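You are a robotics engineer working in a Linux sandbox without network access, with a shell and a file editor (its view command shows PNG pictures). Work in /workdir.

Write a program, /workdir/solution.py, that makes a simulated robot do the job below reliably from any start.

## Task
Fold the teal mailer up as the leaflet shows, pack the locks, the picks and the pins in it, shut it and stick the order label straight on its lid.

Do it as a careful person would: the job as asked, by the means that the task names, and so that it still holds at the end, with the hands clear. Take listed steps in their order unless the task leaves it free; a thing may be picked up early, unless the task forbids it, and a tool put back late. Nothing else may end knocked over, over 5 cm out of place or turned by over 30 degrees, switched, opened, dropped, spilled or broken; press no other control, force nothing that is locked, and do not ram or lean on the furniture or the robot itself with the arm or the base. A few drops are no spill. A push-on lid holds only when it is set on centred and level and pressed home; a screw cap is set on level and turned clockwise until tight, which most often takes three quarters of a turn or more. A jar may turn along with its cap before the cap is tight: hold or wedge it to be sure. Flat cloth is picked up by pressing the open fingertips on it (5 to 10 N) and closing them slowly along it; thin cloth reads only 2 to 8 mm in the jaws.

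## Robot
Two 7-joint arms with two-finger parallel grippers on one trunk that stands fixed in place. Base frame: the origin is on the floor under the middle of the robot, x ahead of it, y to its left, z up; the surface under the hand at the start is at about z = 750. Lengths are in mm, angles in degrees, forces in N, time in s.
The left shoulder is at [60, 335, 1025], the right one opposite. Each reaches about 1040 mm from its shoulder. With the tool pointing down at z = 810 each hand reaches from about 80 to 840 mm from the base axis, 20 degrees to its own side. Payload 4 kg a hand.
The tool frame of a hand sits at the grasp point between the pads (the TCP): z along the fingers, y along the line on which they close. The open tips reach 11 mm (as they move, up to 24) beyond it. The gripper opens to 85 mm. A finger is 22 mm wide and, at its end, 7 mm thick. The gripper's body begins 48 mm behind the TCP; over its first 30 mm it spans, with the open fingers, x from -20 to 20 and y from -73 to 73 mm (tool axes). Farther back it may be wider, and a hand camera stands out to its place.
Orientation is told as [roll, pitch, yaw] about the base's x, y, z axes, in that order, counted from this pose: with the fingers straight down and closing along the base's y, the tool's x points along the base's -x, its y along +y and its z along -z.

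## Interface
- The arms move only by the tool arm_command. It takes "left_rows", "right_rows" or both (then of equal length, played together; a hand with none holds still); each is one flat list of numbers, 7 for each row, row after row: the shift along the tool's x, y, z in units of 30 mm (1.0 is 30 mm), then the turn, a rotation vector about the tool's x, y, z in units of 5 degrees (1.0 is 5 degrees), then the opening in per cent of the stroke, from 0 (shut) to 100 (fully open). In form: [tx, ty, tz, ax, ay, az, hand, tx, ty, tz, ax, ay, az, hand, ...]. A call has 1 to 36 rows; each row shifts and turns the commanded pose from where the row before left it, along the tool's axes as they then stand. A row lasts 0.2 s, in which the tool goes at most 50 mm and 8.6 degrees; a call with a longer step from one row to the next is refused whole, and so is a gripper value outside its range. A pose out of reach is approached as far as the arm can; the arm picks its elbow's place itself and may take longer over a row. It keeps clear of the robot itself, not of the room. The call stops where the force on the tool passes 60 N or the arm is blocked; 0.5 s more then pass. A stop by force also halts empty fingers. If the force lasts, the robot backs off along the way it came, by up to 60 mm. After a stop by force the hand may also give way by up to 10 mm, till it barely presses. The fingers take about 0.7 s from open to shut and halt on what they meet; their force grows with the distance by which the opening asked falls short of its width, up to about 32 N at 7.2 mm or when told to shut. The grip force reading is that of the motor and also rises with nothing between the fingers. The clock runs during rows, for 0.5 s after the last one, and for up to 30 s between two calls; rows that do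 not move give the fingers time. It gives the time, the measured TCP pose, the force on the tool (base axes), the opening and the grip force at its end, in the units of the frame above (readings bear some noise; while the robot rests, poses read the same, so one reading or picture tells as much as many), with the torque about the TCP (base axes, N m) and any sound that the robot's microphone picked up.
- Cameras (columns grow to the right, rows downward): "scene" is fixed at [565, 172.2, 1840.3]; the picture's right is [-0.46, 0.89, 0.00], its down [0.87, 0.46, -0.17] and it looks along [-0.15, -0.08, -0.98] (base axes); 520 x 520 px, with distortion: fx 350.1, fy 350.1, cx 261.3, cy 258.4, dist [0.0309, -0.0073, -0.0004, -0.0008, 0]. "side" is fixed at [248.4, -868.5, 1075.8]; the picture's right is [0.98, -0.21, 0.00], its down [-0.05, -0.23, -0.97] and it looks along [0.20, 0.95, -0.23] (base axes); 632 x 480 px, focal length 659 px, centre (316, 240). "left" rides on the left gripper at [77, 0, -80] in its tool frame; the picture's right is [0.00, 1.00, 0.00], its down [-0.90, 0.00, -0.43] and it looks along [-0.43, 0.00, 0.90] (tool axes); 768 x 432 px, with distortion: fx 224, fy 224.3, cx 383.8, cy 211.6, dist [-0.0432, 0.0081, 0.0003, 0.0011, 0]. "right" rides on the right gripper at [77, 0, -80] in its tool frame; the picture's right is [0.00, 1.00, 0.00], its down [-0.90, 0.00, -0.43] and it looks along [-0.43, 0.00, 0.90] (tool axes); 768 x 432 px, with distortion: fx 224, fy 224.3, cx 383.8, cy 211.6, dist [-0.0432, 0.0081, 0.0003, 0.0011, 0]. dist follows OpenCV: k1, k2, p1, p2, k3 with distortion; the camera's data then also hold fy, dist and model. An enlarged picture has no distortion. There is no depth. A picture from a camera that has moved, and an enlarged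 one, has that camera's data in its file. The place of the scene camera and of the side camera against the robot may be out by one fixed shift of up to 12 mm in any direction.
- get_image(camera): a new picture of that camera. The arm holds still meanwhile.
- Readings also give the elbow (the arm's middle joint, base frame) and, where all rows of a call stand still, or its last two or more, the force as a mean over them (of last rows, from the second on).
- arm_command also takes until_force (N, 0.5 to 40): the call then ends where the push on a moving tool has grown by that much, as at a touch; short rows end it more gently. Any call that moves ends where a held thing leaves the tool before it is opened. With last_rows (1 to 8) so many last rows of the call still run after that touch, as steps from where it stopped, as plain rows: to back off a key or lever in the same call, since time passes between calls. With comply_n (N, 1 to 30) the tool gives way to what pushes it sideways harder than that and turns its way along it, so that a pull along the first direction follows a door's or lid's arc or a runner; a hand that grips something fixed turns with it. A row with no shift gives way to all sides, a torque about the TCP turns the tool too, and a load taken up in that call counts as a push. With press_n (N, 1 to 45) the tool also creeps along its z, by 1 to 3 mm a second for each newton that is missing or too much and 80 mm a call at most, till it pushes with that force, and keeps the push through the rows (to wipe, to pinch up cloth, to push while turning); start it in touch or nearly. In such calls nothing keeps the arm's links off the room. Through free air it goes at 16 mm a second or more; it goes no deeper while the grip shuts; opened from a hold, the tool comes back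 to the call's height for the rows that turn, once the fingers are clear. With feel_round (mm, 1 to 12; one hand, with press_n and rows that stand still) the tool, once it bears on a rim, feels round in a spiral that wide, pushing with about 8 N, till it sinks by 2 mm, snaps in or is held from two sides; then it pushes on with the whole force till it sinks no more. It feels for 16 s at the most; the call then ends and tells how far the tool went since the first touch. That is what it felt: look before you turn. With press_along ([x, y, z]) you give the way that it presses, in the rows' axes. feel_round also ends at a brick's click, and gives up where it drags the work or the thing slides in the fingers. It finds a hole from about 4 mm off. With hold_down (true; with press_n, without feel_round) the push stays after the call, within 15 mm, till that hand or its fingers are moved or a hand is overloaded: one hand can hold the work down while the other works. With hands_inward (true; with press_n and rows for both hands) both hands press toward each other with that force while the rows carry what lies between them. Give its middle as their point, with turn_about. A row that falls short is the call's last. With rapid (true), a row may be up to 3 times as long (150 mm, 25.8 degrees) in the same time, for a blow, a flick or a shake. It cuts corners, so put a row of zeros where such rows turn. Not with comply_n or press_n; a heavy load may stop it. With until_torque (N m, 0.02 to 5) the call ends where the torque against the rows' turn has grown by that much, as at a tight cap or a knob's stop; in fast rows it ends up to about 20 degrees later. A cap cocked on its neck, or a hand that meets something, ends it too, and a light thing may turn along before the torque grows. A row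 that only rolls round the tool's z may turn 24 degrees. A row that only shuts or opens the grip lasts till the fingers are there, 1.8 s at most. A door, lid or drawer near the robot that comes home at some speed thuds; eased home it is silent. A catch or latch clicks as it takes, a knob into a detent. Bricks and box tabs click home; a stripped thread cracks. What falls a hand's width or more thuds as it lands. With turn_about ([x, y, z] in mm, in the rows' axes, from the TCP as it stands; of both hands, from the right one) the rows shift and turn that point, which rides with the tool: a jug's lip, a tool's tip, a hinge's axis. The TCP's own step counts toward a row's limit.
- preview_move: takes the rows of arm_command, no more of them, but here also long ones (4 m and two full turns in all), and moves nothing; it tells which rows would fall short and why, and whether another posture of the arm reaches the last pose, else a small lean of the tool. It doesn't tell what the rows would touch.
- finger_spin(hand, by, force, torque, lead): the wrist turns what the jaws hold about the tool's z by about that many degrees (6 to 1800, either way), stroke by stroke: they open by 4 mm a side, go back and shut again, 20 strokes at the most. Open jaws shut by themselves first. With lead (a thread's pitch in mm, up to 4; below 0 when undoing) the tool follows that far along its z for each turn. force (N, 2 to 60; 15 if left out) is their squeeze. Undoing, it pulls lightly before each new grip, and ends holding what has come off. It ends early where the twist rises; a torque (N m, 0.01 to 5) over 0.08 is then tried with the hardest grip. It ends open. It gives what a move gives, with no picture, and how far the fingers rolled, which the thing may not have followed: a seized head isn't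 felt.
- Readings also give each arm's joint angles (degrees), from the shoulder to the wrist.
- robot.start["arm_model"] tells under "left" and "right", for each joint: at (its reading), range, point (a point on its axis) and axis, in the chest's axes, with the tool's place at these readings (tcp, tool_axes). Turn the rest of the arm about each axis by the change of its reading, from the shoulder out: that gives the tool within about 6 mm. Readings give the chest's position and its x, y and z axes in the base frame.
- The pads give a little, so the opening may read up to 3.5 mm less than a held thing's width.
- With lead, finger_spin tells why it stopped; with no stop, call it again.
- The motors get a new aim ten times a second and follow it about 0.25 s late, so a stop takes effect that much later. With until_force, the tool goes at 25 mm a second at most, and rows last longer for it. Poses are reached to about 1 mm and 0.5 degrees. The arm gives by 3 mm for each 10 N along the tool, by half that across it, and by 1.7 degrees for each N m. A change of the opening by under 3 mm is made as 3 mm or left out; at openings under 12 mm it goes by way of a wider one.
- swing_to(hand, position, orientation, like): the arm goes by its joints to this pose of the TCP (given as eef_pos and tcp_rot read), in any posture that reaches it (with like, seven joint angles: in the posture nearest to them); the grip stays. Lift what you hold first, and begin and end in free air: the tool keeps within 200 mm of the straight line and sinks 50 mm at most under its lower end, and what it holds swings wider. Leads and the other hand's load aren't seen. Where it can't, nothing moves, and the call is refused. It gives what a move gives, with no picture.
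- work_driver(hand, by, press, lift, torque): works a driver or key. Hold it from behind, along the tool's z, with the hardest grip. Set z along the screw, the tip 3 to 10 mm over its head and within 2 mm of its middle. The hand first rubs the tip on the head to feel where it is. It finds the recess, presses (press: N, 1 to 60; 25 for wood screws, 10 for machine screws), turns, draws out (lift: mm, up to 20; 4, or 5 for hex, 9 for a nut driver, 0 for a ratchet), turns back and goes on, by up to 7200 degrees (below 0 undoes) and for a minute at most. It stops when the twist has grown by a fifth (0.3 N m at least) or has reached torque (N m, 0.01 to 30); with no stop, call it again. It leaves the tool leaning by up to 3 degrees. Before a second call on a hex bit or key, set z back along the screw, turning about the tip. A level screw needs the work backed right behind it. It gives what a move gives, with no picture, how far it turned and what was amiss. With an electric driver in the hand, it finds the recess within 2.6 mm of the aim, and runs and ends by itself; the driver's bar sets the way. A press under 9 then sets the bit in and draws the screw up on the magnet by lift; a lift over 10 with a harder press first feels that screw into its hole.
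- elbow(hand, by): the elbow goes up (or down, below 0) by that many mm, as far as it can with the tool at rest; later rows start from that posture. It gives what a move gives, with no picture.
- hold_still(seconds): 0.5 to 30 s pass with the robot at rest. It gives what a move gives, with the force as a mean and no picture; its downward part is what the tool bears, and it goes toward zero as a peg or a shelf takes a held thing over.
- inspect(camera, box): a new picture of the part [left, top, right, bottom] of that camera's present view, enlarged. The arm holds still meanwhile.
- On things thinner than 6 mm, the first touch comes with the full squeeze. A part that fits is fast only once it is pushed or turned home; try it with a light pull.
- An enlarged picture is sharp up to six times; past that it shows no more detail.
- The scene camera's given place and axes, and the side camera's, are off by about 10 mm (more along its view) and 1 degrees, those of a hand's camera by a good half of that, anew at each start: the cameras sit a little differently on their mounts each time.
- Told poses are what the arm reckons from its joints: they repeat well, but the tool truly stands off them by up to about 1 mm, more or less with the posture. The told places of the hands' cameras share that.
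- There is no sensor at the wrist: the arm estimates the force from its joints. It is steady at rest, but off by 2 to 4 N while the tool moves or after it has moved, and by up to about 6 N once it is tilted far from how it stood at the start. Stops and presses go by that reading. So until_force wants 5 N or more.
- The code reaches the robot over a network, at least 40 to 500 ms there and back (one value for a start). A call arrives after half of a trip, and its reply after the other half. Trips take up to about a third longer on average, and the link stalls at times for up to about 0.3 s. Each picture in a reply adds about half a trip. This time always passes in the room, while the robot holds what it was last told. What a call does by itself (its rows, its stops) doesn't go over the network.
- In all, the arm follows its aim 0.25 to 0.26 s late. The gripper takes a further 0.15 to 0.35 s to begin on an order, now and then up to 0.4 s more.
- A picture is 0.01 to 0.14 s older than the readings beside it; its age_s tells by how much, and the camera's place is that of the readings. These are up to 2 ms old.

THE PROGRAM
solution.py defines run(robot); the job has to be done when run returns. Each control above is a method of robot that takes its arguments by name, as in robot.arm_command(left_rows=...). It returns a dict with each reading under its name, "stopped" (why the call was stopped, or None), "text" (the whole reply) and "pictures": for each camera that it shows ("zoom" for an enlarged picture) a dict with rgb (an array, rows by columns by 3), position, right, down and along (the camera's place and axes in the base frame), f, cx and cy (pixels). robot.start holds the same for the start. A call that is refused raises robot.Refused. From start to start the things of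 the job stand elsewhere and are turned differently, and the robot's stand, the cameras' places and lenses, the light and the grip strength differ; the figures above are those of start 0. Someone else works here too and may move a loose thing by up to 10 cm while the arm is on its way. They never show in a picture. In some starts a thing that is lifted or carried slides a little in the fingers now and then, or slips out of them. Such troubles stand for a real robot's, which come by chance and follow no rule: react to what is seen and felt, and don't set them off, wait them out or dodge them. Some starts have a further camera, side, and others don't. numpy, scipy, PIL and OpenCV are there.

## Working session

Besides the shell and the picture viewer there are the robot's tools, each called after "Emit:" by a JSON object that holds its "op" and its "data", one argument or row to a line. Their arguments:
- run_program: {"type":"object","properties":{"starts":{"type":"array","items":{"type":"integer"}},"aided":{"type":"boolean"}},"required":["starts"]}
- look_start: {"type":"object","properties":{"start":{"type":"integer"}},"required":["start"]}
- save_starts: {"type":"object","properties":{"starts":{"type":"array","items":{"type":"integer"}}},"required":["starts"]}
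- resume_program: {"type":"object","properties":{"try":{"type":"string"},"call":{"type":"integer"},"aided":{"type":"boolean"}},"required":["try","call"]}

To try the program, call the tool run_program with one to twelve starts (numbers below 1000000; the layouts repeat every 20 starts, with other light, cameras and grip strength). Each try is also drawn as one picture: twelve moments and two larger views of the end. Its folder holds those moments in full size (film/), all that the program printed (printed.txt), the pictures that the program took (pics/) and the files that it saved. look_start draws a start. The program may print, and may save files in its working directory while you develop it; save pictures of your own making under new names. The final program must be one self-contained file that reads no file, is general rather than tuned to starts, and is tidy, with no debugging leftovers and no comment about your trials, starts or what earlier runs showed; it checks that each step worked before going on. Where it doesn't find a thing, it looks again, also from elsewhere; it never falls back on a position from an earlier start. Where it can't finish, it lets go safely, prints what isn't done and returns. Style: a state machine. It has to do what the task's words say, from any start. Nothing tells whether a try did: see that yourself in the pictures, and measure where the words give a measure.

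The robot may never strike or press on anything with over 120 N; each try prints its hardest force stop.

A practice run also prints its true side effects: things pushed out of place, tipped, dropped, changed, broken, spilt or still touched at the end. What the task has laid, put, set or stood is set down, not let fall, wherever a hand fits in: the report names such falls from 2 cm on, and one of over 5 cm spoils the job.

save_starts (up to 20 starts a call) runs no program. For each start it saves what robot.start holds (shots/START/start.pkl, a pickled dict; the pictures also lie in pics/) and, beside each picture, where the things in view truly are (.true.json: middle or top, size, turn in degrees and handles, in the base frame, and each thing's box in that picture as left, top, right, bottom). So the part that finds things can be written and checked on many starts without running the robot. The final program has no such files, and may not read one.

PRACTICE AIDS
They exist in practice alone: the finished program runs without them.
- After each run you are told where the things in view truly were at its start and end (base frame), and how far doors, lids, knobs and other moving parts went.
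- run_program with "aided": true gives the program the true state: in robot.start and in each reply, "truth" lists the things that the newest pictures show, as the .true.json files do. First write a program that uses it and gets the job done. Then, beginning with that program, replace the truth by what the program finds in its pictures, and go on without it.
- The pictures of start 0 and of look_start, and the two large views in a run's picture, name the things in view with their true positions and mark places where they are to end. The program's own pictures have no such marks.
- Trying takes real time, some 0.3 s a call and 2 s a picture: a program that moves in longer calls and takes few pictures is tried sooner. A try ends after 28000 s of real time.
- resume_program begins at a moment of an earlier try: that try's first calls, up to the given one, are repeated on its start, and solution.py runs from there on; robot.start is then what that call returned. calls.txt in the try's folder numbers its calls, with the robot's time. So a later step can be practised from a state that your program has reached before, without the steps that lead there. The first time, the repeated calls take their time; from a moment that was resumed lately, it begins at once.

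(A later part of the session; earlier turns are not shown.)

Emit:
{"op": "run_program", "data": {
  "starts": [3000,3002,3003,3005,3006,3007,3008,3009,3010,3011,3019,3021]
}}

```text
start 3000: the program ran to its end; ended at 770 s after 324 calls; force stops 0; side effects: none; picture: runs/105_start3000/film.png
truly, at the start (base frame, mm): teal mailer middle [387.0, 94.0, 751.0], turned -90.0 degrees; locks middle [470.0, 456.0, 767.0], turned -99.0 degrees; teal mailer inside top [391.0, 94.0, 753.0], turned -90.0 degrees; picks middle [333.0, 484.0, 767.0], turned -97.0 degrees; pins middle [401.0, 470.0, 767.0], turned -106.0 degrees; order label middle [396.0, -253.0, 825.0], turned -89.0 degrees; goods board middle [401.0, 470.0, 754.0], turned -102.0 degrees; parcel middle [592.0, 620.0, 785.0], turned -90.0 degrees; teal mailer right outer wall middle [387.0, -22.0, 751.0], turned to -0.0 degrees (shut 90.0, open 0.0); teal mailer right wall top middle [387.0, -53.0, 751.0], turned to -0.0 degrees (shut 90.0, open 0.0); teal mailer right front ear middle [310.0, -13.0, 751.0], turned to -0.0 degrees (shut 90.0, open 0.0); teal mailer right inner wall middle [387.0, -83.0, 751.0], turned to -0.0 degrees (shut 90.0, open 0.0); teal mailer right back ear middle [465.0, -13.0, 751.0], turned to 0.0 degrees (shut 90.0, open 0.0); label cassette middle [620.0, 420.0, 774.0], turned -90.0 degrees; teal mailer front wall middle [308.0, 94.0, 751.0], turned to 0.0 degrees (shut 90.0, open 0.0); teal mailer back wall middle [466.0, 94.0, 751.0], turned to -0.0 degrees (shut 90.0, open 0.0)
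truly, at the end (base frame, mm): teal mailer middle [414.0, 120.0, 751.0], turned -90.0 degrees; locks middle [412.0, 171.0, 761.0], turned -179.0 degrees; teal mailer inside top [418.0, 120.0, 753.0], turned -90.0 degrees; picks middle [411.0, 81.0, 761.0], turned -179.0 degrees; pins middle [414.0, 127.0, 761.0], turned -180.0 degrees; order label middle [417.0, 101.0, 806.0], turned -89.0 degrees; teal mailer right wall top middle [415.0, 35.0, 806.0], turned to 91.8 degrees (shut 90.0, open 0.0); teal mailer left wall top middle [414.0, 205.0, 806.0], turned to 91.3 degrees (shut 90.0, open 0.0); teal mailer right front ear middle [385.0, 35.0, 778.0], turned to 89.4 degrees (shut 90.0, open 0.0); teal mailer left front ear middle [385.0, 205.0, 778.0], turned to 89.4 degrees (shut 90.0, open 0.0); teal mailer right outer wall middle [415.0, 31.0, 779.0], turned to 89.5 degrees (shut 90.0, open 0.0); teal mailer left outer wall middle [414.0, 208.0, 779.0], turned to 89.5 degrees (shut 90.0, open 0.0); teal mailer right inner wall middle [415.0, 38.0, 780.0], turned to 87.4 degrees (shut 90.0, open 0.0); teal mailer left lid wing middle [415.0, 196.0, 784.0], turned to 91.9 degrees (shut 90.0, open 0.0); teal mailer left inner wall middle [414.0, 201.0, 780.0], turned to 87.9 degrees (shut 90.0, open 0.0); teal mailer right lid wing middle [415.0, 47.0, 785.0], turned to 103.3 degrees (shut 90.0, open 0.0)
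truly, parts that move: teal mailer right outer wall turns from 90 (shut) to 0 (open) degrees: -0 at the start, -0 to 90.3 on the way, 89.5 at the end; teal mailer right wall top turns from 90 (shut) to 0 (open) degrees: -0 at the start, -0 to 94.5 on the way, 91.8 at the end; teal mailer right front ear turns from 90 (shut) to 0 (open) degrees: -0 at the start, -54.1 to 151.7 on the way, 89.4 at the end; teal mailer right inner wall turns from 90 (shut) to 0 (open) degrees: -0 at the start, -0.4 to 108.8 on the way, 87.4 at the end; teal mailer right back ear turns from 90 (shut) to 0 (open) degrees: 0 at the start, -1.2 to 156.3 on the way, 89.4 at the end; teal mailer front wall turns from 90 (shut) to 0 (open) degrees: 0 at the start, 0 to 153.6 on the way, 89.3 at the end; teal mailer back wall turns from 90 (shut) to 0 (open) degrees: -0 at the start, -0 to 137.2 on the way, 91.2 at the end; teal mailer left wall top turns from 90 (shut) to 0 (open) degrees: -0 at the start, -3.2 to 98.3 on the way, 91.3 at the end
The mailer is folded, packed, shut and labelled.

start 3002: the program ran to its end; ended at 945 s after 368 calls; force stops 0; side effects: none; picture: runs/105_start3002/film.png
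truly, at the start (base frame, mm): teal mailer middle [320.0, -35.0, 751.0], turned -117.0 degrees; locks middle [351.0, 356.0, 767.0], turned -7.0 degrees; teal mailer inside top [324.0, -37.0, 753.0], turned -117.0 degrees; picks middle [325.0, 219.0, 767.0], turned -5.0 degrees; pins middle [338.0, 287.0, 767.0], turned -14.0 degrees; order label middle [341.0, -412.0, 825.0], turned -90.0 degrees; teal mailer tuck flap middle [526.0, -138.0, 751.0], turned to -0.0 degrees (shut 90.0, open 0.0); teal mailer lid middle [460.0, -105.0, 751.0], turned to -0.0 degrees (shut 90.0, open 0.0); teal mailer left lid wing middle [504.0, -19.0, 751.0], turned to 0.0 degrees (shut 90.0, open 0.0); heavy stapler lever middle [787.0, -15.0, 954.0], turned to -0.0 degrees (shut 0.0, open 32.0); teal mailer back wall middle [391.0, -71.0, 751.0], turned to -0.0 degrees (shut 90.0, open 0.0); teal mailer left back ear middle [438.0, 26.0, 751.0], turned to 0.0 degrees (shut 90.0, open 0.0); teal mailer right lid wing middle [418.0, -192.0, 751.0], turned to 0.0 degrees (shut 90.0, open 0.0); label cassette middle [570.0, 270.0, 774.0], turned -90.0 degrees; goods board middle [338.0, 287.0, 754.0], turned -10.0 degrees; teal mailer right back ear middle [342.0, -166.0, 751.0], turned to 0.0 degrees (shut 90.0, open 0.0)
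truly, at the end (base frame, mm): teal mailer middle [393.0, -40.0, 751.0], turned -93.0 degrees; locks middle [393.0, 10.0, 761.0], turned 177.0 degrees; teal mailer inside top [397.0, -40.0, 753.0], turned -93.0 degrees; picks middle [383.0, -80.0, 761.0], turned 177.0 degrees; pins middle [394.0, -34.0, 761.0], turned 177.0 degrees; order label middle [394.0, -60.0, 806.0], turned -93.0 degrees; teal mailer right wall top middle [388.0, -125.0, 807.0], turned to 90.5 degrees (shut 90.0, open 0.0); teal mailer left wall top middle [398.0, 45.0, 806.0], turned to 94.7 degrees (shut 90.0, open 0.0); teal mailer left front ear middle [368.0, 47.0, 778.0], turned to 89.4 degrees (shut 90.0, open 0.0); teal mailer right outer wall middle [388.0, -128.0, 779.0], turned to 89.5 degrees (shut 90.0, open 0.0); teal mailer right front ear middle [358.0, -123.0, 778.0], turned to 89.4 degrees (shut 90.0, open 0.0); teal mailer left outer wall middle [398.0, 49.0, 779.0], turned to 89.5 degrees (shut 90.0, open 0.0); teal mailer right inner wall middle [388.0, -121.0, 780.0], turned to 88.8 degrees (shut 90.0, open 0.0); teal mailer right lid wing middle [389.0, -112.0, 785.0], turned to 103.3 degrees (shut 90.0, open 0.0); teal mailer left lid wing middle [398.0, 36.0, 784.0], turned to 93.6 degrees (shut 90.0, open 0.0); teal mailer left inner wall middle [397.0, 41.0, 779.0], turned to 84.5 degrees (shut 90.0, open 0.0)
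truly, parts that move: teal mailer tuck flap turns from 90 (shut) to 0 (open) degrees: -0 at the start, -0 to 138.3 on the way, 88 at the end; teal mailer lid turns from 90 (shut) to 0 (open) degrees: -0 at the start, -75.7 to 94.4 on the way, 91.5 at the end; teal mailer left lid wing turns from 90 (shut) to 0 (open) degrees: 0 at the start, -0.6 to 172 on the way, 93.6 at the end; heavy stapler lever turns from 0 (shut) to 32 (open) degrees: -0 at the start, -0 to -0 on the way, -0 at the end; teal mailer back wall turns from 90 (shut) to 0 (open) degrees: -0 at the start, -0 to 137.6 on the way, 91.2 at the end; teal mailer left back ear turns from 90 (shut) to 0 (open) degrees: 0 at the start, -4.3 to 151.3 on the way, 89.5 at the end; teal mailer right lid wing turns from 90 (shut) to 0 (open) degrees: 0 at the start, -0.5 to 172 on the way, 103.3 at the end; teal mailer right back ear turns from 90 (shut) to 0 (open) degrees: 0 at the start, -1.3 to 153.9 on the way, 89.4 at the end
Setback in 'fold the front wall': the front flap stands at 3 degrees
The mailer is folded, packed, shut and labelled.

start 3003: the program ran to its end; ended at 813 s after 322 calls; force stops 0; side effects: none; picture: runs/105_start3003/film.png
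truly, at the start (base frame, mm): teal mailer middle [449.0, -4.0, 751.0], turned -95.0 degrees; locks middle [373.0, 282.0, 767.0], turned 92.0 degrees; teal mailer inside top [453.0, -5.0, 753.0], turned -95.0 degrees; picks middle [513.0, 280.0, 767.0], turned 94.0 degrees; pins middle [443.0, 281.0, 767.0], turned 85.0 degrees; order label middle [440.0, -350.0, 825.0], turned -90.0 degrees; teal mailer right back ear middle [516.0, -118.0, 751.0], turned to 0.0 degrees (shut 90.0, open 0.0); teal mailer right lid wing middle [596.0, -115.0, 751.0], turned to 0.0 degrees (shut 90.0, open 0.0); goods board middle [443.0, 281.0, 754.0], turned 89.0 degrees; teal mailer left inner wall middle [464.0, 172.0, 751.0], turned to -0.0 degrees (shut 90.0, open 0.0); teal mailer right outer wall middle [438.0, -120.0, 751.0], turned to -0.0 degrees (shut 90.0, open 0.0); teal mailer back wall middle [527.0, -11.0, 751.0], turned to -0.0 degrees (shut 90.0, open 0.0); teal mailer right wall top middle [436.0, -150.0, 751.0], turned to -0.0 degrees (shut 90.0, open 0.0); teal mailer lid middle [604.0, -18.0, 751.0], turned to -0.0 degrees (shut 90.0, open 0.0); teal mailer left wall top middle [462.0, 142.0, 751.0], turned to -0.0 degrees (shut 90.0, open 0.0); teal mailer right inner wall middle [433.0, -180.0, 751.0], turned to -0.0 degrees (shut 90.0, open 0.0)
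truly, at the end (base frame, mm): teal mailer middle [416.0, 26.0, 751.0], turned -98.0 degrees; locks middle [426.0, 71.0, 761.0], turned -9.0 degrees; teal mailer inside top [420.0, 25.0, 753.0], turned -98.0 degrees; picks middle [412.0, -15.0, 761.0], turned -8.0 degrees; pins middle [419.0, 29.0, 761.0], turned -8.0 degrees; order label middle [419.0, 7.0, 806.0], turned -96.0 degrees; teal mailer right wall top middle [404.0, -59.0, 806.0], turned to 91.8 degrees (shut 90.0, open 0.0); teal mailer left wall top middle [428.0, 110.0, 806.0], turned to 93.5 degrees (shut 90.0, open 0.0); teal mailer right outer wall middle [404.0, -62.0, 779.0], turned to 89.5 degrees (shut 90.0, open 0.0); teal mailer right front ear middle [375.0, -54.0, 778.0], turned to 89.4 degrees (shut 90.0, open 0.0); teal mailer right inner wall middle [405.0, -55.0, 780.0], turned to 87.4 degrees (shut 90.0, open 0.0); teal mailer left front ear middle [399.0, 114.0, 778.0], turned to 89.4 degrees (shut 90.0, open 0.0); teal mailer right lid wing middle [407.0, -46.0, 785.0], turned to 103.2 degrees (shut 90.0, open 0.0); teal mailer right back ear middle [433.0, -62.0, 777.0], turned to 89.4 degrees (shut 90.0, open 0.0); teal mailer left outer wall middle [429.0, 113.0, 779.0], turned to 89.5 degrees (shut 90.0, open 0.0); teal mailer left lid wing middle [428.0, 102.0, 784.0], turned to 91.0 degrees (shut 90.0, open 0.0)
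truly, parts that move: teal mailer right back ear turns from 90 (shut) to 0 (open) degrees: 0 at the start, -1.3 to 152 on the way, 89.4 at the end; teal mailer right lid wing turns from 90 (shut) to 0 (open) degrees: 0 at the start, -1.6 to 172 on the way, 103.2 at the end; teal mailer left inner wall turns from 90 (shut) to 0 (open) degrees: -0 at the start, -1.9 to 103.3 on the way, 85.8 at the end; teal mailer right outer wall turns from 90 (shut) to 0 (open) degrees: -0 at the start, -0 to 90.4 on the way, 89.5 at the end; teal mailer back wall turns from 90 (shut) to 0 (open) degrees: -0 at the start, -0 to 137.4 on the way, 91.2 at the end; teal mailer right wall top turns from 90 (shut) to 0 (open) degrees: -0 at the start, -0.9 to 94.7 on the way, 91.8 at the end; teal mailer lid turns from 90 (shut) to 0 (open) degrees: -0 at the start, -76.2 to 95 on the way, 91.5 at the end; teal mailer left wall top turns from 90 (shut) to 0 (open) degrees: -0 at the start, -0 to 99 on the way, 93.5 at the end
The mailer is folded, packed, shut and labelled.

start 3005: the program ran to its end; ended at 824 s after 328 calls; force stops 0; side effects: none; picture: runs/105_start3005/film.png
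truly, at the start (base frame, mm): teal mailer middle [511.0, 155.0, 751.0], turned -107.0 degrees; locks middle [485.0, 487.0, 767.0], turned 86.0 degrees; teal mailer inside top [514.0, 153.0, 753.0], turned -107.0 degrees; picks middle [624.0, 471.0, 767.0], turned 88.0 degrees; pins middle [554.0, 479.0, 767.0], turned 79.0 degrees; order label middle [490.0, -258.0, 825.0], turned -91.0 degrees; teal mailer right inner wall middle [460.0, -15.0, 751.0], turned to -0.0 degrees (shut 90.0, open 0.0); goods board middle [554.0, 479.0, 754.0], turned 83.0 degrees; teal mailer right front ear middle [405.0, 74.0, 751.0], turned to -0.0 degrees (shut 90.0, open 0.0); teal mailer right wall top middle [468.0, 14.0, 751.0], turned to -0.0 degrees (shut 90.0, open 0.0); teal mailer right outer wall middle [477.0, 43.0, 751.0], turned to -0.0 degrees (shut 90.0, open 0.0); teal mailer right back ear middle [554.0, 29.0, 751.0], turned to 0.0 degrees (shut 90.0, open 0.0); parcel middle [742.0, 620.0, 785.0], turned -90.0 degrees; teal mailer front wall middle [435.0, 177.0, 751.0], turned to 0.0 degrees (shut 90.0, open 0.0); teal mailer left inner wall middle [561.0, 324.0, 751.0], turned to -0.0 degrees (shut 90.0, open 0.0); teal mailer back wall middle [586.0, 132.0, 751.0], turned to -0.0 degrees (shut 90.0, open 0.0)
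truly, at the end (base frame, mm): teal mailer middle [438.0, 119.0, 751.0], turned -93.0 degrees; locks middle [440.0, 168.0, 761.0], turned -3.0 degrees; teal mailer inside top [442.0, 118.0, 753.0], turned -93.0 degrees; picks middle [431.0, 80.0, 761.0], turned -2.0 degrees; pins middle [435.0, 126.0, 761.0], turned -2.0 degrees; order label middle [440.0, 99.0, 806.0], turned -92.0 degrees; teal mailer right wall top middle [434.0, 34.0, 806.0], turned to 92.5 degrees (shut 90.0, open 0.0); teal mailer left wall top middle [442.0, 204.0, 806.0], turned to 92.9 degrees (shut 90.0, open 0.0); teal mailer right front ear middle [405.0, 35.0, 778.0], turned to 89.4 degrees (shut 90.0, open 0.0); teal mailer left front ear middle [413.0, 205.0, 778.0], turned to 89.4 degrees (shut 90.0, open 0.0); teal mailer right outer wall middle [434.0, 30.0, 779.0], turned to 89.5 degrees (shut 90.0, open 0.0); teal mailer left outer wall middle [442.0, 207.0, 779.0], turned to 89.5 degrees (shut 90.0, open 0.0); teal mailer right inner wall middle [434.0, 37.0, 780.0], turned to 86.7 degrees (shut 90.0, open 0.0); teal mailer right lid wing middle [436.0, 46.0, 785.0], turned to 103.3 degrees (shut 90.0, open 0.0); teal mailer left lid wing middle [443.0, 195.0, 784.0], turned to 91.4 degrees (shut 90.0, open 0.0); teal mailer left inner wall middle [442.0, 200.0, 779.0], turned to 86.3 degrees (shut 90.0, open 0.0)
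truly, parts that move: teal mailer right inner wall turns from 90 (shut) to 0 (open) degrees: -0 at the start, -0.2 to 104.6 on the way, 86.7 at the end; teal mailer right front ear turns from 90 (shut) to 0 (open) degrees: -0 at the start, -60.1 to 152.7 on the way, 89.4 at the end; teal mailer right wall top turns from 90 (shut) to 0 (open) degrees: -0 at the start, -0 to 97.3 on the way, 92.5 at the end; teal mailer right outer wall turns from 90 (shut) to 0 (open) degrees: -0 at the start, -0 to 90.5 on the way, 89.5 at the end; teal mailer right back ear turns from 90 (shut) to 0 (open) degrees: 0 at the start, -1.2 to 159.5 on the way, 89.4 at the end; teal mailer front wall turns from 90 (shut) to 0 (open) degrees: 0 at the start, -0.7 to 155.3 on the way, 89.3 at the end; teal mailer left inner wall turns from 90 (shut) to 0 (open) degrees: -0 at the start, -0 to 109.4 on the way, 86.3 at the end; teal mailer back wall turns from 90 (shut) to 0 (open) degrees: -0 at the start, -0 to 137.7 on the way, 91.2 at the end
The mailer is folded, packed, shut and labelled.

start 3006: the program ran to its end; ended at 941 s after 370 calls; force stops 0; side effects: none; picture: runs/105_start3006/film.png
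truly, at the start (base frame, mm): teal mailer middle [439.0, -98.0, 751.0], turned -61.0 degrees; locks middle [449.0, 362.0, 767.0], turned 18.0 degrees; teal mailer inside top [442.0, -96.0, 753.0], turned -61.0 degrees; picks middle [484.0, 226.0, 767.0], turned 20.0 degrees; pins middle [467.0, 294.0, 767.0], turned 11.0 degrees; order label middle [414.0, -401.0, 825.0], turned -90.0 degrees; teal mailer right outer wall middle [495.0, -200.0, 751.0], turned to -0.0 degrees (shut 90.0, open 0.0); teal mailer right wall top middle [510.0, -227.0, 751.0], turned to -0.0 degrees (shut 90.0, open 0.0); teal mailer right inner wall middle [525.0, -253.0, 751.0], turned to -0.0 degrees (shut 90.0, open 0.0); goods board middle [467.0, 294.0, 754.0], turned 15.0 degrees; teal mailer right back ear middle [559.0, -154.0, 751.0], turned to 0.0 degrees (shut 90.0, open 0.0); teal mailer right front ear middle [423.0, -230.0, 751.0], turned to -0.0 degrees (shut 90.0, open 0.0); label feeder middle [464.0, -402.0, 787.0], turned -90.0 degrees; teal mailer back wall middle [508.0, -60.0, 751.0], turned to -0.0 degrees (shut 90.0, open 0.0); teal mailer front wall middle [370.0, -137.0, 751.0], turned to 0.0 degrees (shut 90.0, open 0.0); teal mailer right lid wing middle [623.0, -106.0, 751.0], turned to 0.0 degrees (shut 90.0, open 0.0)
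truly, at the end (base frame, mm): teal mailer middle [414.0, -28.0, 751.0], turned -89.0 degrees; locks middle [414.0, 20.0, 761.0], turned -178.0 degrees; teal mailer inside top [418.0, -27.0, 753.0], turned -89.0 degrees; picks middle [408.0, -69.0, 761.0], turned -178.0 degrees; pins middle [414.0, -22.0, 761.0], turned -179.0 degrees; order label middle [416.0, -48.0, 806.0], turned -88.0 degrees; teal mailer right wall top middle [415.0, -113.0, 806.0], turned to 92.4 degrees (shut 90.0, open 0.0); teal mailer left wall top middle [412.0, 58.0, 806.0], turned to 94.0 degrees (shut 90.0, open 0.0); teal mailer right front ear middle [386.0, -113.0, 778.0], turned to 89.4 degrees (shut 90.0, open 0.0); teal mailer left front ear middle [383.0, 57.0, 778.0], turned to 89.4 degrees (shut 90.0, open 0.0); teal mailer right outer wall middle [415.0, -116.0, 779.0], turned to 89.5 degrees (shut 90.0, open 0.0); teal mailer left outer wall middle [412.0, 61.0, 779.0], turned to 89.5 degrees (shut 90.0, open 0.0); teal mailer left lid wing middle [413.0, 49.0, 784.0], turned to 90.9 degrees (shut 90.0, open 0.0); teal mailer right inner wall middle [415.0, -109.0, 780.0], turned to 86.9 degrees (shut 90.0, open 0.0); teal mailer left inner wall middle [412.0, 54.0, 779.0], turned to 85.2 degrees (shut 90.0, open 0.0); teal mailer right lid wing middle [416.0, -100.0, 785.0], turned to 103.3 degrees (shut 90.0, open 0.0)
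truly, parts that move: teal mailer right outer wall turns from 90 (shut) to 0 (open) degrees: -0 at the start, -0 to 90.5 on the way, 89.5 at the end; teal mailer right wall top turns from 90 (shut) to 0 (open) degrees: -0 at the start, -2.4 to 95 on the way, 92.4 at the end; teal mailer right inner wall turns from 90 (shut) to 0 (open) degrees: -0 at the start, -0 to 109.6 on the way, 86.9 at the end; teal mailer right back ear turns from 90 (shut) to 0 (open) degrees: 0 at the start, -1.2 to 154.5 on the way, 89.4 at the end; teal mailer right front ear turns from 90 (shut) to 0 (open) degrees: -0 at the start, -56.5 to 151.3 on the way, 89.4 at the end; teal mailer back wall turns from 90 (shut) to 0 (open) degrees: -0 at the start, -0 to 137.3 on the way, 91.2 at the end; teal mailer front wall turns from 90 (shut) to 0 (open) degrees: 0 at the start, 0 to 154.2 on the way, 89.3 at the end; teal mailer right lid wing turns from 90 (shut) to 0 (open) degrees: 0 at the start, -0.2 to 172 on the way, 103.3 at the end
Setback in 'pack the picks': stopped in row 17 (left hand): the held thing left the tool; the commanded pose is now the measured one
The mailer is folded, packed, shut and labelled.

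start 3007: the program ran to its end; ended at 821 s after 348 calls; force stops 0; side effects: none; picture: runs/105_start3007/film.png
truly, at the start (base frame, mm): teal mailer middle [357.0, -20.0, 751.0], turned -117.0 degrees; locks middle [324.0, 264.0, 767.0], turned 158.0 degrees; teal mailer inside top [360.0, -22.0, 753.0], turned -117.0 degrees; picks middle [385.0, 391.0, 767.0], turned 160.0 degrees; pins middle [354.0, 327.0, 767.0], turned 151.0 degrees; order label middle [353.0, -414.0, 825.0], turned -90.0 degrees; label cassette middle [570.0, 270.0, 774.0], turned -90.0 degrees; teal mailer lid middle [496.0, -91.0, 751.0], turned to -0.0 degrees (shut 90.0, open 0.0); teal mailer back wall middle [427.0, -56.0, 751.0], turned to -0.0 degrees (shut 90.0, open 0.0); teal mailer right lid wing middle [452.0, -178.0, 751.0], turned to 0.0 degrees (shut 90.0, open 0.0); teal mailer right back ear middle [377.0, -151.0, 751.0], turned to 0.0 degrees (shut 90.0, open 0.0); goods board middle [354.0, 327.0, 754.0], turned 155.0 degrees; teal mailer tuck flap middle [562.0, -125.0, 751.0], turned to -0.0 degrees (shut 90.0, open 0.0); pencil middle [590.0, 197.0, 753.0], turned -90.0 degrees; teal mailer left inner wall middle [437.0, 138.0, 751.0], turned to -0.0 degrees (shut 90.0, open 0.0); teal mailer left lid wing middle [540.0, -5.0, 751.0], turned to 0.0 degrees (shut 90.0, open 0.0)
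truly, at the end (base frame, mm): teal mailer middle [404.0, -39.0, 751.0], turned -94.0 degrees; locks middle [408.0, 11.0, 761.0], turned -4.0 degrees; teal mailer inside top [408.0, -39.0, 753.0], turned -94.0 degrees; picks middle [397.0, -78.0, 761.0], turned -5.0 degrees; pins middle [406.0, -33.0, 761.0], turned -4.0 degrees; order label middle [405.0, -59.0, 806.0], turned -93.0 degrees; teal mailer right wall top middle [398.0, -124.0, 806.0], turned to 92.5 degrees (shut 90.0, open 0.0); teal mailer left wall top middle [411.0, 46.0, 806.0], turned to 94.2 degrees (shut 90.0, open 0.0); teal mailer left front ear middle [382.0, 48.0, 778.0], turned to 89.4 degrees (shut 90.0, open 0.0); teal mailer right outer wall middle [397.0, -127.0, 779.0], turned to 89.5 degrees (shut 90.0, open 0.0); teal mailer right front ear middle [368.0, -121.0, 778.0], turned to 89.4 degrees (shut 90.0, open 0.0); teal mailer left outer wall middle [411.0, 49.0, 779.0], turned to 89.5 degrees (shut 90.0, open 0.0); teal mailer right inner wall middle [398.0, -120.0, 780.0], turned to 86.7 degrees (shut 90.0, open 0.0); teal mailer right lid wing middle [400.0, -111.0, 785.0], turned to 103.3 degrees (shut 90.0, open 0.0); teal mailer left lid wing middle [411.0, 37.0, 784.0], turned to 92.2 degrees (shut 90.0, open 0.0); teal mailer left inner wall middle [411.0, 42.0, 779.0], turned to 85.0 degrees (shut 90.0, open 0.0)
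truly, parts that move: teal mailer lid turns from 90 (shut) to 0 (open) degrees: -0 at the start, -78 to 97 on the way, 91.5 at the end; teal mailer back wall turns from 90 (shut) to 0 (open) degrees: -0 at the start, -0 to 139.1 on the way, 91.2 at the end; teal mailer right lid wing turns from 90 (shut) to 0 (open) degrees: 0 at the start, 0 to 172 on the way, 103.3 at the end; teal mailer right back ear turns from 90 (shut) to 0 (open) degrees: 0 at the start, -1.2 to 159 on the way, 89.4 at the end; teal mailer tuck flap turns from 90 (shut) to 0 (open) degrees: -0 at the start, -0 to 135.5 on the way, 88 at the end; teal mailer left inner wall turns from 90 (shut) to 0 (open) degrees: -0 at the start, -0 to 101.5 on the way, 85 at the end; teal mailer left lid wing turns from 90 (shut) to 0 (open) degrees: 0 at the start, -0.5 to 172 on the way, 92.2 at the end; teal mailer left outer wall turns from 90 (shut) to 0 (open) degrees: -0 at the start, -0 to 90.5 on the way, 89.5 at the end
The mailer is folded, packed, shut and labelled.

start 3008: the program ran to its end; ended at 877 s after 336 calls; force stops 0; side effects: none; picture: runs/105_start3008/film.png
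truly, at the start (base frame, mm): teal mailer middle [350.0, 48.0, 751.0], turned -76.0 degrees; locks middle [464.0, 429.0, 767.0], turned -106.0 degrees; teal mailer inside top [354.0, 49.0, 753.0], turned -76.0 degrees; picks middle [331.0, 474.0, 767.0], turned -104.0 degrees; pins middle [397.0, 452.0, 767.0], turned -113.0 degrees; order label middle [383.0, -260.0, 825.0], turned -90.0 degrees; teal mailer back wall middle [427.0, 68.0, 751.0], turned to -0.0 degrees (shut 90.0, open 0.0); teal mailer front wall middle [274.0, 28.0, 751.0], turned to -0.0 degrees (shut 90.0, open 0.0); teal mailer right outer wall middle [379.0, -64.0, 751.0], turned to -0.0 degrees (shut 90.0, open 0.0); teal mailer right back ear middle [452.0, -37.0, 751.0], turned to 0.0 degrees (shut 90.0, open 0.0); goods board middle [397.0, 452.0, 754.0], turned -109.0 degrees; teal mailer left outer wall middle [321.0, 160.0, 751.0], turned to -0.0 degrees (shut 90.0, open 0.0); teal mailer left back ear middle [399.0, 171.0, 751.0], turned to 0.0 degrees (shut 90.0, open 0.0); teal mailer lid middle [502.0, 87.0, 751.0], turned to -0.0 degrees (shut 90.0, open 0.0); teal mailer right wall top middle [386.0, -94.0, 751.0], turned to -0.0 degrees (shut 90.0, open 0.0); teal mailer right front ear middle [301.0, -75.0, 751.0], turned to -0.0 degrees (shut 90.0, open 0.0)
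truly, at the end (base frame, mm): teal mailer middle [415.0, 113.0, 751.0], turned -88.0 degrees; locks middle [411.0, 163.0, 761.0], turned -177.0 degrees; teal mailer inside top [419.0, 113.0, 753.0], turned -88.0 degrees; picks middle [415.0, 75.0, 761.0], turned -178.0 degrees; pins middle [415.0, 120.0, 761.0], turned -177.0 degrees; order label middle [419.0, 93.0, 806.0], turned -88.0 degrees; teal mailer right wall top middle [418.0, 28.0, 806.0], turned to 92.2 degrees (shut 90.0, open 0.0); teal mailer left wall top middle [412.0, 198.0, 806.0], turned to 94.4 degrees (shut 90.0, open 0.0); teal mailer right front ear middle [389.0, 27.0, 778.0], turned to 89.4 degrees (shut 90.0, open 0.0); teal mailer right outer wall middle [418.0, 24.0, 779.0], turned to 89.5 degrees (shut 90.0, open 0.0); teal mailer left front ear middle [383.0, 197.0, 778.0], turned to 89.4 degrees (shut 90.0, open 0.0); teal mailer left outer wall middle [412.0, 201.0, 779.0], turned to 89.5 degrees (shut 90.0, open 0.0); teal mailer right inner wall middle [418.0, 32.0, 780.0], turned to 87.1 degrees (shut 90.0, open 0.0); teal mailer left lid wing middle [413.0, 189.0, 784.0], turned to 91.6 degrees (shut 90.0, open 0.0); teal mailer right lid wing middle [419.0, 41.0, 785.0], turned to 103.3 degrees (shut 90.0, open 0.0); teal mailer left inner wall middle [412.0, 194.0, 779.0], turned to 84.8 degrees (shut 90.0, open 0.0)
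truly, parts that move: teal mailer back wall turns from 90 (shut) to 0 (open) degrees: -0 at the start, -0 to 136.4 on the way, 91.2 at the end; teal mailer front wall turns from 90 (shut) to 0 (open) degrees: -0 at the start, -0 to 153.9 on the way, 89.3 at the end; teal mailer right outer wall turns from 90 (shut) to 0 (open) degrees: -0 at the start, -0 to 90.5 on the way, 89.5 at the end; teal mailer right back ear turns from 90 (shut) to 0 (open) degrees: 0 at the start, -1.3 to 155 on the way, 89.4 at the end; teal mailer left outer wall turns from 90 (shut) to 0 (open) degrees: -0 at the start, -0 to 90.1 on the way, 89.5 at the end; teal mailer left back ear turns from 90 (shut) to 0 (open) degrees: 0 at the start, -2.6 to 153.1 on the way, 89.5 at the end; teal mailer lid turns from 90 (shut) to 0 (open) degrees: -0 at the start, -74.8 to 95.9 on the way, 91.5 at the end; teal mailer right wall top turns from 90 (shut) to 0 (open) degrees: -0 at the start, -2.8 to 94.9 on the way, 92.2 at the end
The mailer is folded, packed, shut and labelled.

start 3009: the program ran to its end; ended at 804 s after 343 calls; force stops 0; side effects: none; picture: runs/105_start3009/film.png
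truly, at the start (base frame, mm): teal mailer middle [397.0, 93.0, 751.0], turned -92.0 degrees; locks middle [367.0, 504.0, 767.0], turned 7.0 degrees; teal mailer inside top [401.0, 93.0, 753.0], turned -92.0 degrees; picks middle [376.0, 364.0, 767.0], turned 9.0 degrees; pins middle [372.0, 434.0, 767.0], turned 0.0 degrees; order label middle [371.0, -253.0, 825.0], turned -90.0 degrees; parcel middle [592.0, 620.0, 785.0], turned -90.0 degrees; goods board middle [372.0, 434.0, 754.0], turned 4.0 degrees; teal mailer right outer wall middle [394.0, -23.0, 751.0], turned to -0.0 degrees (shut 90.0, open 0.0); teal mailer right front ear middle [317.0, -12.0, 751.0], turned to -0.0 degrees (shut 90.0, open 0.0); teal mailer right wall top middle [393.0, -53.0, 751.0], turned to -0.0 degrees (shut 90.0, open 0.0); postal scale tare key middle [695.0, 552.0, 776.0], slid to -0.0 (shut 0.0, open 3.0); label cassette middle [620.0, 420.0, 774.0], turned -90.0 degrees; teal mailer front wall middle [319.0, 96.0, 751.0], turned to 0.0 degrees (shut 90.0, open 0.0); teal mailer right back ear middle [472.0, -16.0, 751.0], turned to 0.0 degrees (shut 90.0, open 0.0); teal mailer right inner wall middle [392.0, -83.0, 751.0], turned to -0.0 degrees (shut 90.0, open 0.0)
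truly, at the end (base frame, mm): teal mailer middle [414.0, 119.0, 751.0], turned -89.0 degrees; locks middle [409.0, 170.0, 761.0], turned -178.0 degrees; teal mailer inside top [418.0, 119.0, 753.0], turned -89.0 degrees; picks middle [410.0, 81.0, 761.0], turned -179.0 degrees; pins middle [415.0, 125.0, 761.0], turned -178.0 degrees; order label middle [415.0, 99.0, 806.0], turned -89.0 degrees; teal mailer right wall top middle [415.0, 34.0, 807.0], turned to 85.6 degrees (shut 90.0, open 0.0); teal mailer left wall top middle [413.0, 204.0, 806.0], turned to 94.6 degrees (shut 90.0, open 0.0); teal mailer right front ear middle [385.0, 34.0, 778.0], turned to 89.4 degrees (shut 90.0, open 0.0); teal mailer right outer wall middle [415.0, 31.0, 779.0], turned to 89.5 degrees (shut 90.0, open 0.0); teal mailer left front ear middle [384.0, 204.0, 778.0], turned to 89.4 degrees (shut 90.0, open 0.0); teal mailer left outer wall middle [413.0, 208.0, 779.0], turned to 89.5 degrees (shut 90.0, open 0.0); teal mailer right inner wall middle [415.0, 38.0, 780.0], turned to 93.6 degrees (shut 90.0, open 0.0); teal mailer right lid wing middle [415.0, 47.0, 785.0], turned to 103.3 degrees (shut 90.0, open 0.0); teal mailer left lid wing middle [414.0, 196.0, 784.0], turned to 90.0 degrees (shut 90.0, open 0.0); teal mailer left inner wall middle [413.0, 201.0, 779.0], turned to 84.6 degrees (shut 90.0, open 0.0)
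truly, parts that move: teal mailer right outer wall turns from 90 (shut) to 0 (open) degrees: -0 at the start, -0 to 90.5 on the way, 89.5 at the end; teal mailer right front ear turns from 90 (shut) to 0 (open) degrees: -0 at the start, -62.9 to 151.9 on the way, 89.4 at the end; teal mailer right wall top turns from 90 (shut) to 0 (open) degrees: -0 at the start, -0 to 90.3 on the way, 85.6 at the end; postal scale tare key slides from 0 (shut) to 3 (open) mm: -0 at the start, -0 to -0 on the way, -0 at the end; teal mailer front wall turns from 90 (shut) to 0 (open) degrees: 0 at the start, 0 to 156.2 on the way, 89.3 at the end; teal mailer right back ear turns from 90 (shut) to 0 (open) degrees: 0 at the start, -1.3 to 156.6 on the way, 89.4 at the end; teal mailer right inner wall turns from 90 (shut) to 0 (open) degrees: -0 at the start, -0.1 to 108.2 on the way, 93.6 at the end; teal mailer back wall turns from 90 (shut) to 0 (open) degrees: -0 at the start, -0 to 136.6 on the way, 91.2 at the end
The mailer is folded, packed, shut and labelled.

start 3010: the program ran to its end; ended at 771 s after 331 calls; force stops 0; side effects: none; picture: runs/105_start3010/film.png
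truly, at the start (base frame, mm): teal mailer middle [399.0, 42.0, 751.0], turned -103.0 degrees; locks middle [440.0, 478.0, 767.0], turned 11.0 degrees; teal mailer inside top [402.0, 41.0, 753.0], turned -103.0 degrees; picks middle [459.0, 339.0, 767.0], turned 13.0 degrees; pins middle [449.0, 408.0, 767.0], turned 4.0 degrees; order label middle [446.0, -309.0, 825.0], turned -89.0 degrees; teal mailer right outer wall middle [373.0, -72.0, 751.0], turned to -0.0 degrees (shut 90.0, open 0.0); teal mailer right front ear middle [299.0, -46.0, 751.0], turned to -0.0 degrees (shut 90.0, open 0.0); teal mailer right wall top middle [367.0, -102.0, 751.0], turned to -0.0 degrees (shut 90.0, open 0.0); teal mailer front wall middle [322.0, 59.0, 751.0], turned to -0.0 degrees (shut 90.0, open 0.0); teal mailer right back ear middle [451.0, -80.0, 751.0], turned to 0.0 degrees (shut 90.0, open 0.0); teal mailer back wall middle [476.0, 24.0, 751.0], turned to -0.0 degrees (shut 90.0, open 0.0); teal mailer right inner wall middle [360.0, -131.0, 751.0], turned to 0.0 degrees (shut 90.0, open 0.0); goods board middle [449.0, 408.0, 754.0], turned 8.0 degrees; parcel middle [642.0, 570.0, 785.0], turned -90.0 degrees; teal mailer right lid wing middle [531.0, -87.0, 751.0], turned to 0.0 degrees (shut 90.0, open 0.0)
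truly, at the end (base frame, mm): teal mailer middle [415.0, 63.0, 751.0], turned -94.0 degrees; locks middle [422.0, 108.0, 761.0], turned 175.0 degrees; teal mailer inside top [419.0, 63.0, 753.0], turned -94.0 degrees; picks middle [414.0, 22.0, 761.0], turned 176.0 degrees; pins middle [415.0, 66.0, 761.0], turned 176.0 degrees; order label middle [418.0, 42.0, 806.0], turned -93.0 degrees; teal mailer right wall top middle [410.0, -22.0, 806.0], turned to 92.1 degrees (shut 90.0, open 0.0); teal mailer left wall top middle [421.0, 148.0, 806.0], turned to 94.2 degrees (shut 90.0, open 0.0); teal mailer right outer wall middle [409.0, -25.0, 779.0], turned to 89.5 degrees (shut 90.0, open 0.0); teal mailer left front ear middle [392.0, 150.0, 778.0], turned to 89.4 degrees (shut 90.0, open 0.0); teal mailer right front ear middle [380.0, -20.0, 778.0], turned to 89.4 degrees (shut 90.0, open 0.0); teal mailer right inner wall middle [410.0, -18.0, 780.0], turned to 87.2 degrees (shut 90.0, open 0.0); teal mailer left outer wall middle [422.0, 151.0, 779.0], turned to 89.5 degrees (shut 90.0, open 0.0); teal mailer right lid wing middle [411.0, -9.0, 785.0], turned to 103.3 degrees (shut 90.0, open 0.0); teal mailer left lid wing middle [422.0, 139.0, 784.0], turned to 92.0 degrees (shut 90.0, open 0.0); teal mailer left inner wall middle [421.0, 144.0, 779.0], turned to 85.0 degrees (shut 90.0, open 0.0)
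truly, parts that move: teal mailer right outer wall turns from 90 (shut) to 0 (open) degrees: -0 at the start, -0 to 90 on the way, 89.5 at the end; teal mailer right front ear turns from 90 (shut) to 0 (open) degrees: -0 at the start, -52.5 to 152.4 on the way, 89.4 at the end; teal mailer right wall top turns from 90 (shut) to 0 (open) degrees: -0 at the start, -0 to 94.8 on the way, 92.1 at the end; teal mailer front wall turns from 90 (shut) to 0 (open) degrees: -0 at the start, -0 to 153.1 on the way, 89.3 at the end; teal mailer right back ear turns from 90 (shut) to 0 (open) degrees: 0 at the start, 0 to 153.7 on the way, 89.4 at the end; teal mailer back wall turns from 90 (shut) to 0 (open) degrees: -0 at the start, -0 to 134 on the way, 91.2 at the end; teal mailer right inner wall turns from 90 (shut) to 0 (open) degrees: 0 at the start, -8.5 to 108.6 on the way, 87.2 at the end; teal mailer right lid wing turns from 90 (shut) to 0 (open) degrees: 0 at the start, -0.8 to 172 on the way, 103.3 at the end
The mailer is folded, packed, shut and labelled.

start 3011: the program ran to its end; ended at 802 s after 339 calls; force stops 0; side effects: none; picture: runs/105_start3011/film.png
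truly, at the start (base frame, mm): teal mailer middle [550.0, -30.0, 751.0], turned -69.0 degrees; locks middle [592.0, 316.0, 767.0], turned -131.0 degrees; teal mailer inside top [554.0, -29.0, 753.0], turned -69.0 degrees; picks middle [492.0, 414.0, 767.0], turned -129.0 degrees; pins middle [542.0, 365.0, 767.0], turned -138.0 degrees; order label middle [508.0, -356.0, 825.0], turned -91.0 degrees; goods board middle [542.0, 365.0, 754.0], turned -134.0 degrees; teal mailer front wall middle [477.0, -59.0, 751.0], turned to 0.0 degrees (shut 90.0, open 0.0); teal mailer left front ear middle [439.0, 42.0, 751.0], turned to -0.0 degrees (shut 90.0, open 0.0); teal mailer left inner wall middle [486.0, 135.0, 751.0], turned to -0.0 degrees (shut 90.0, open 0.0); teal mailer left wall top middle [497.0, 107.0, 751.0], turned to -0.0 degrees (shut 90.0, open 0.0); teal mailer right front ear middle [517.0, -158.0, 751.0], turned to -0.0 degrees (shut 90.0, open 0.0); teal mailer left outer wall middle [508.0, 78.0, 751.0], turned to -0.0 degrees (shut 90.0, open 0.0); teal mailer left back ear middle [584.0, 98.0, 751.0], turned to 0.0 degrees (shut 90.0, open 0.0); teal mailer right outer wall middle [592.0, -138.0, 751.0], turned to -0.0 degrees (shut 90.0, open 0.0); teal mailer back wall middle [624.0, -1.0, 751.0], turned to -0.0 degrees (shut 90.0, open 0.0)
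truly, at the end (base frame, mm): teal mailer middle [450.0, 17.0, 751.0], turned -91.0 degrees; locks middle [450.0, 66.0, 761.0], turned -180.0 degrees; teal mailer inside top [454.0, 17.0, 753.0], turned -91.0 degrees; picks middle [445.0, -24.0, 761.0], turned 0.0 degrees; pins middle [449.0, 22.0, 761.0], turned 0.0 degrees; order label middle [452.0, -3.0, 806.0], turned -89.0 degrees; teal mailer right wall top middle [449.0, -69.0, 806.0], turned to 92.6 degrees (shut 90.0, open 0.0); teal mailer left wall top middle [451.0, 102.0, 806.0], turned to 94.1 degrees (shut 90.0, open 0.0); teal mailer right front ear middle [420.0, -68.0, 778.0], turned to 89.4 degrees (shut 90.0, open 0.0); teal mailer left front ear middle [421.0, 102.0, 778.0], turned to 89.4 degrees (shut 90.0, open 0.0); teal mailer right outer wall middle [449.0, -72.0, 779.0], turned to 89.5 degrees (shut 90.0, open 0.0); teal mailer left outer wall middle [451.0, 105.0, 779.0], turned to 89.5 degrees (shut 90.0, open 0.0); teal mailer right inner wall middle [449.0, -65.0, 780.0], turned to 86.7 degrees (shut 90.0, open 0.0); teal mailer left lid wing middle [452.0, 94.0, 784.0], turned to 90.2 degrees (shut 90.0, open 0.0); teal mailer right lid wing middle [450.0, -56.0, 785.0], turned to 103.3 degrees (shut 90.0, open 0.0); teal mailer left inner wall middle [451.0, 98.0, 779.0], turned to 85.1 degrees (shut 90.0, open 0.0)
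truly, parts that move: teal mailer front wall turns from 90 (shut) to 0 (open) degrees: 0 at the start, -1.5 to 155 on the way, 89.3 at the end; teal mailer left front ear turns from 90 (shut) to 0 (open) degrees: -0 at the start, -58.9 to 153.6 on the way, 89.4 at the end; teal mailer left inner wall turns from 90 (shut) to 0 (open) degrees: -0 at the start, -0 to 106.3 on the way, 85.1 at the end; teal mailer left wall top turns from 90 (shut) to 0 (open) degrees: -0 at the start, -3.3 to 98.4 on the way, 94.1 at the end; teal mailer right front ear turns from 90 (shut) to 0 (open) degrees: -0 at the start, -58.9 to 151.7 on the way, 89.4 at the end; teal mailer left outer wall turns from 90 (shut) to 0 (open) degrees: -0 at the start, -0.1 to 89.8 on the way, 89.5 at the end; teal mailer left back ear turns from 90 (shut) to 0 (open) degrees: 0 at the start, -4 to 157.1 on the way, 89.5 at the end; teal mailer right outer wall turns from 90 (shut) to 0 (open) degrees: -0 at the start, -0 to 89.8 on the way, 89.5 at the end
The mailer is folded, packed, shut and labelled.

start 3019: the program ran to its end; ended at 929 s after 347 calls; force stops 0; side effects: none; picture: runs/105_start3019/film.png
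truly, at the start (base frame, mm): teal mailer middle [444.0, 104.0, 751.0], turned -87.0 degrees; locks middle [397.0, 364.0, 767.0], turned 178.0 degrees; teal mailer inside top [448.0, 104.0, 753.0], turned -87.0 degrees; picks middle [409.0, 504.0, 767.0], turned 180.0 degrees; pins middle [403.0, 434.0, 767.0], turned 171.0 degrees; order label middle [414.0, -251.0, 825.0], turned -90.0 degrees; teal mailer right front ear middle [373.0, -8.0, 751.0], turned to -0.0 degrees (shut 90.0, open 0.0); goods board middle [403.0, 434.0, 754.0], turned 175.0 degrees; teal mailer right outer wall middle [451.0, -12.0, 751.0], turned to -0.0 degrees (shut 90.0, open 0.0); teal mailer front wall middle [366.0, 99.0, 751.0], turned to 0.0 degrees (shut 90.0, open 0.0); teal mailer right wall top middle [453.0, -43.0, 751.0], turned to -0.0 degrees (shut 90.0, open 0.0); teal mailer right inner wall middle [455.0, -73.0, 751.0], turned to -0.0 degrees (shut 90.0, open 0.0); label cassette middle [670.0, 420.0, 774.0], turned -90.0 degrees; teal mailer right back ear middle [528.0, 1.0, 751.0], turned to 0.0 degrees (shut 90.0, open 0.0); parcel middle [642.0, 620.0, 785.0], turned -90.0 degrees; teal mailer back wall middle [523.0, 109.0, 751.0], turned to -0.0 degrees (shut 90.0, open 0.0)
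truly, at the end (base frame, mm): teal mailer middle [411.0, 121.0, 751.0], turned -89.0 degrees; locks middle [408.0, 171.0, 761.0], turned 1.0 degrees; teal mailer inside top [415.0, 121.0, 753.0], turned -89.0 degrees; picks middle [407.0, 82.0, 761.0], turned 1.0 degrees; pins middle [409.0, 127.0, 761.0], turned 1.0 degrees; order label middle [414.0, 101.0, 806.0], turned -89.0 degrees; teal mailer right wall top middle [412.0, 36.0, 806.0], turned to 90.5 degrees (shut 90.0, open 0.0); teal mailer left wall top middle [411.0, 207.0, 806.0], turned to 94.4 degrees (shut 90.0, open 0.0); teal mailer right front ear middle [383.0, 36.0, 778.0], turned to 89.4 degrees (shut 90.0, open 0.0); teal mailer left front ear middle [381.0, 206.0, 778.0], turned to 89.4 degrees (shut 90.0, open 0.0); teal mailer right outer wall middle [412.0, 33.0, 779.0], turned to 89.5 degrees (shut 90.0, open 0.0); teal mailer left outer wall middle [411.0, 210.0, 779.0], turned to 89.5 degrees (shut 90.0, open 0.0); teal mailer left lid wing middle [412.0, 198.0, 784.0], turned to 91.2 degrees (shut 90.0, open 0.0); teal mailer right inner wall middle [412.0, 40.0, 780.0], turned to 88.7 degrees (shut 90.0, open 0.0); teal mailer left inner wall middle [411.0, 203.0, 779.0], turned to 84.8 degrees (shut 90.0, open 0.0); teal mailer right lid wing middle [413.0, 49.0, 785.0], turned to 103.3 degrees (shut 90.0, open 0.0)
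truly, parts that move: teal mailer right front ear turns from 90 (shut) to 0 (open) degrees: -0 at the start, -60.1 to 151.3 on the way, 89.4 at the end; teal mailer right outer wall turns from 90 (shut) to 0 (open) degrees: -0 at the start, -0 to 89.9 on the way, 89.5 at the end; teal mailer front wall turns from 90 (shut) to 0 (open) degrees: 0 at the start, 0 to 155.3 on the way, 89.3 at the end; teal mailer right wall top turns from 90 (shut) to 0 (open) degrees: -0 at the start, -0 to 94.6 on the way, 90.5 at the end; teal mailer right inner wall turns from 90 (shut) to 0 (open) degrees: -0 at the start, -0 to 105.2 on the way, 88.7 at the end; teal mailer right back ear turns from 90 (shut) to 0 (open) degrees: 0 at the start, -1.3 to 158.8 on the way, 89.4 at the end; teal mailer back wall turns from 90 (shut) to 0 (open) degrees: -0 at the start, -0 to 136.8 on the way, 91.2 at the end; teal mailer left back ear turns from 90 (shut) to 0 (open) degrees: 0 at the start, -3.1 to 150.7 on the way, 89.5 at the end
The mailer is folded, packed, shut and labelled.

start 3021: the program ran to its end; ended at 885 s after 354 calls; force stops 0; side effects: none; picture: runs/105_start3021/film.png
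truly, at the start (base frame, mm): teal mailer middle [371.0, -109.0, 751.0], turned -66.0 degrees; locks middle [349.0, 187.0, 767.0], turned 176.0 degrees; teal mailer inside top [375.0, -107.0, 753.0], turned -66.0 degrees; picks middle [366.0, 326.0, 767.0], turned 178.0 degrees; pins middle [358.0, 256.0, 767.0], turned 169.0 degrees; order label middle [390.0, -450.0, 825.0], turned -90.0 degrees; teal mailer right back ear middle [486.0, -175.0, 751.0], turned to 0.0 degrees (shut 90.0, open 0.0); teal mailer right lid wing middle [554.0, -133.0, 751.0], turned to 0.0 degrees (shut 90.0, open 0.0); teal mailer right outer wall middle [419.0, -215.0, 751.0], turned to -0.0 degrees (shut 90.0, open 0.0); teal mailer right wall top middle [431.0, -243.0, 751.0], turned to -0.0 degrees (shut 90.0, open 0.0); teal mailer right inner wall middle [443.0, -270.0, 751.0], turned to -0.0 degrees (shut 90.0, open 0.0); teal mailer back wall middle [444.0, -76.0, 751.0], turned to -0.0 degrees (shut 90.0, open 0.0); label cassette middle [620.0, 220.0, 774.0], turned -90.0 degrees; teal mailer lid middle [514.0, -45.0, 751.0], turned to -0.0 degrees (shut 90.0, open 0.0); goods board middle [358.0, 256.0, 754.0], turned 173.0 degrees; teal mailer right front ear middle [344.0, -238.0, 751.0], turned to -0.0 degrees (shut 90.0, open 0.0)
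truly, at the end (base frame, mm): teal mailer middle [416.0, -78.0, 751.0], turned -88.0 degrees; locks middle [413.0, -28.0, 761.0], turned 3.0 degrees; teal mailer inside top [420.0, -78.0, 753.0], turned -88.0 degrees; picks middle [415.0, -116.0, 761.0], turned 3.0 degrees; pins middle [418.0, -71.0, 761.0], turned 3.0 degrees; order label middle [420.0, -98.0, 806.0], turned -88.0 degrees; teal mailer right wall top middle [419.0, -163.0, 806.0], turned to 92.0 degrees (shut 90.0, open 0.0); teal mailer left wall top middle [413.0, 7.0, 806.0], turned to 93.2 degrees (shut 90.0, open 0.0); teal mailer right front ear middle [390.0, -164.0, 778.0], turned to 89.4 degrees (shut 90.0, open 0.0); teal mailer left front ear middle [384.0, 6.0, 778.0], turned to 89.4 degrees (shut 90.0, open 0.0); teal mailer left outer wall middle [413.0, 10.0, 779.0], turned to 89.5 degrees (shut 90.0, open 0.0); teal mailer right outer wall middle [419.0, -167.0, 779.0], turned to 89.5 degrees (shut 90.0, open 0.0); teal mailer left lid wing middle [415.0, -1.0, 784.0], turned to 90.8 degrees (shut 90.0, open 0.0); teal mailer right inner wall middle [419.0, -159.0, 780.0], turned to 87.3 degrees (shut 90.0, open 0.0); teal mailer left inner wall middle [414.0, 3.0, 779.0], turned to 86.0 degrees (shut 90.0, open 0.0); teal mailer right lid wing middle [420.0, -150.0, 785.0], turned to 103.3 degrees (shut 90.0, open 0.0)
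truly, parts that move: teal mailer right back ear turns from 90 (shut) to 0 (open) degrees: 0 at the start, -1.2 to 160.1 on the way, 89.4 at the end; teal mailer right lid wing turns from 90 (shut) to 0 (open) degrees: 0 at the start, 0 to 172 on the way, 103.3 at the end; teal mailer right outer wall turns from 90 (shut) to 0 (open) degrees: -0 at the start, -0 to 90.5 on the way, 89.5 at the end; teal mailer right wall top turns from 90 (shut) to 0 (open) degrees: -0 at the start, -0 to 94.7 on the way, 92 at the end; teal mailer right inner wall turns from 90 (shut) to 0 (open) degrees: -0 at the start, -2.3 to 108.1 on the way, 87.3 at the end; teal mailer back wall turns from 90 (shut) to 0 (open) degrees: -0 at the start, -0 to 137.9 on the way, 91.2 at the end; teal mailer lid turns from 90 (shut) to 0 (open) degrees: -0 at the start, -76.6 to 92.9 on the way, 91.5 at the end; teal mailer right front ear turns from 90 (shut) to 0 (open) degrees: -0 at the start, -55.9 to 152.2 on the way, 89.4 at the end
Setback in 'pack the locks': stopped in row 10 (left hand): the held thing left the tool; the commanded pose is now the measured one
The mailer is folded, packed, shut and labelled.
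```

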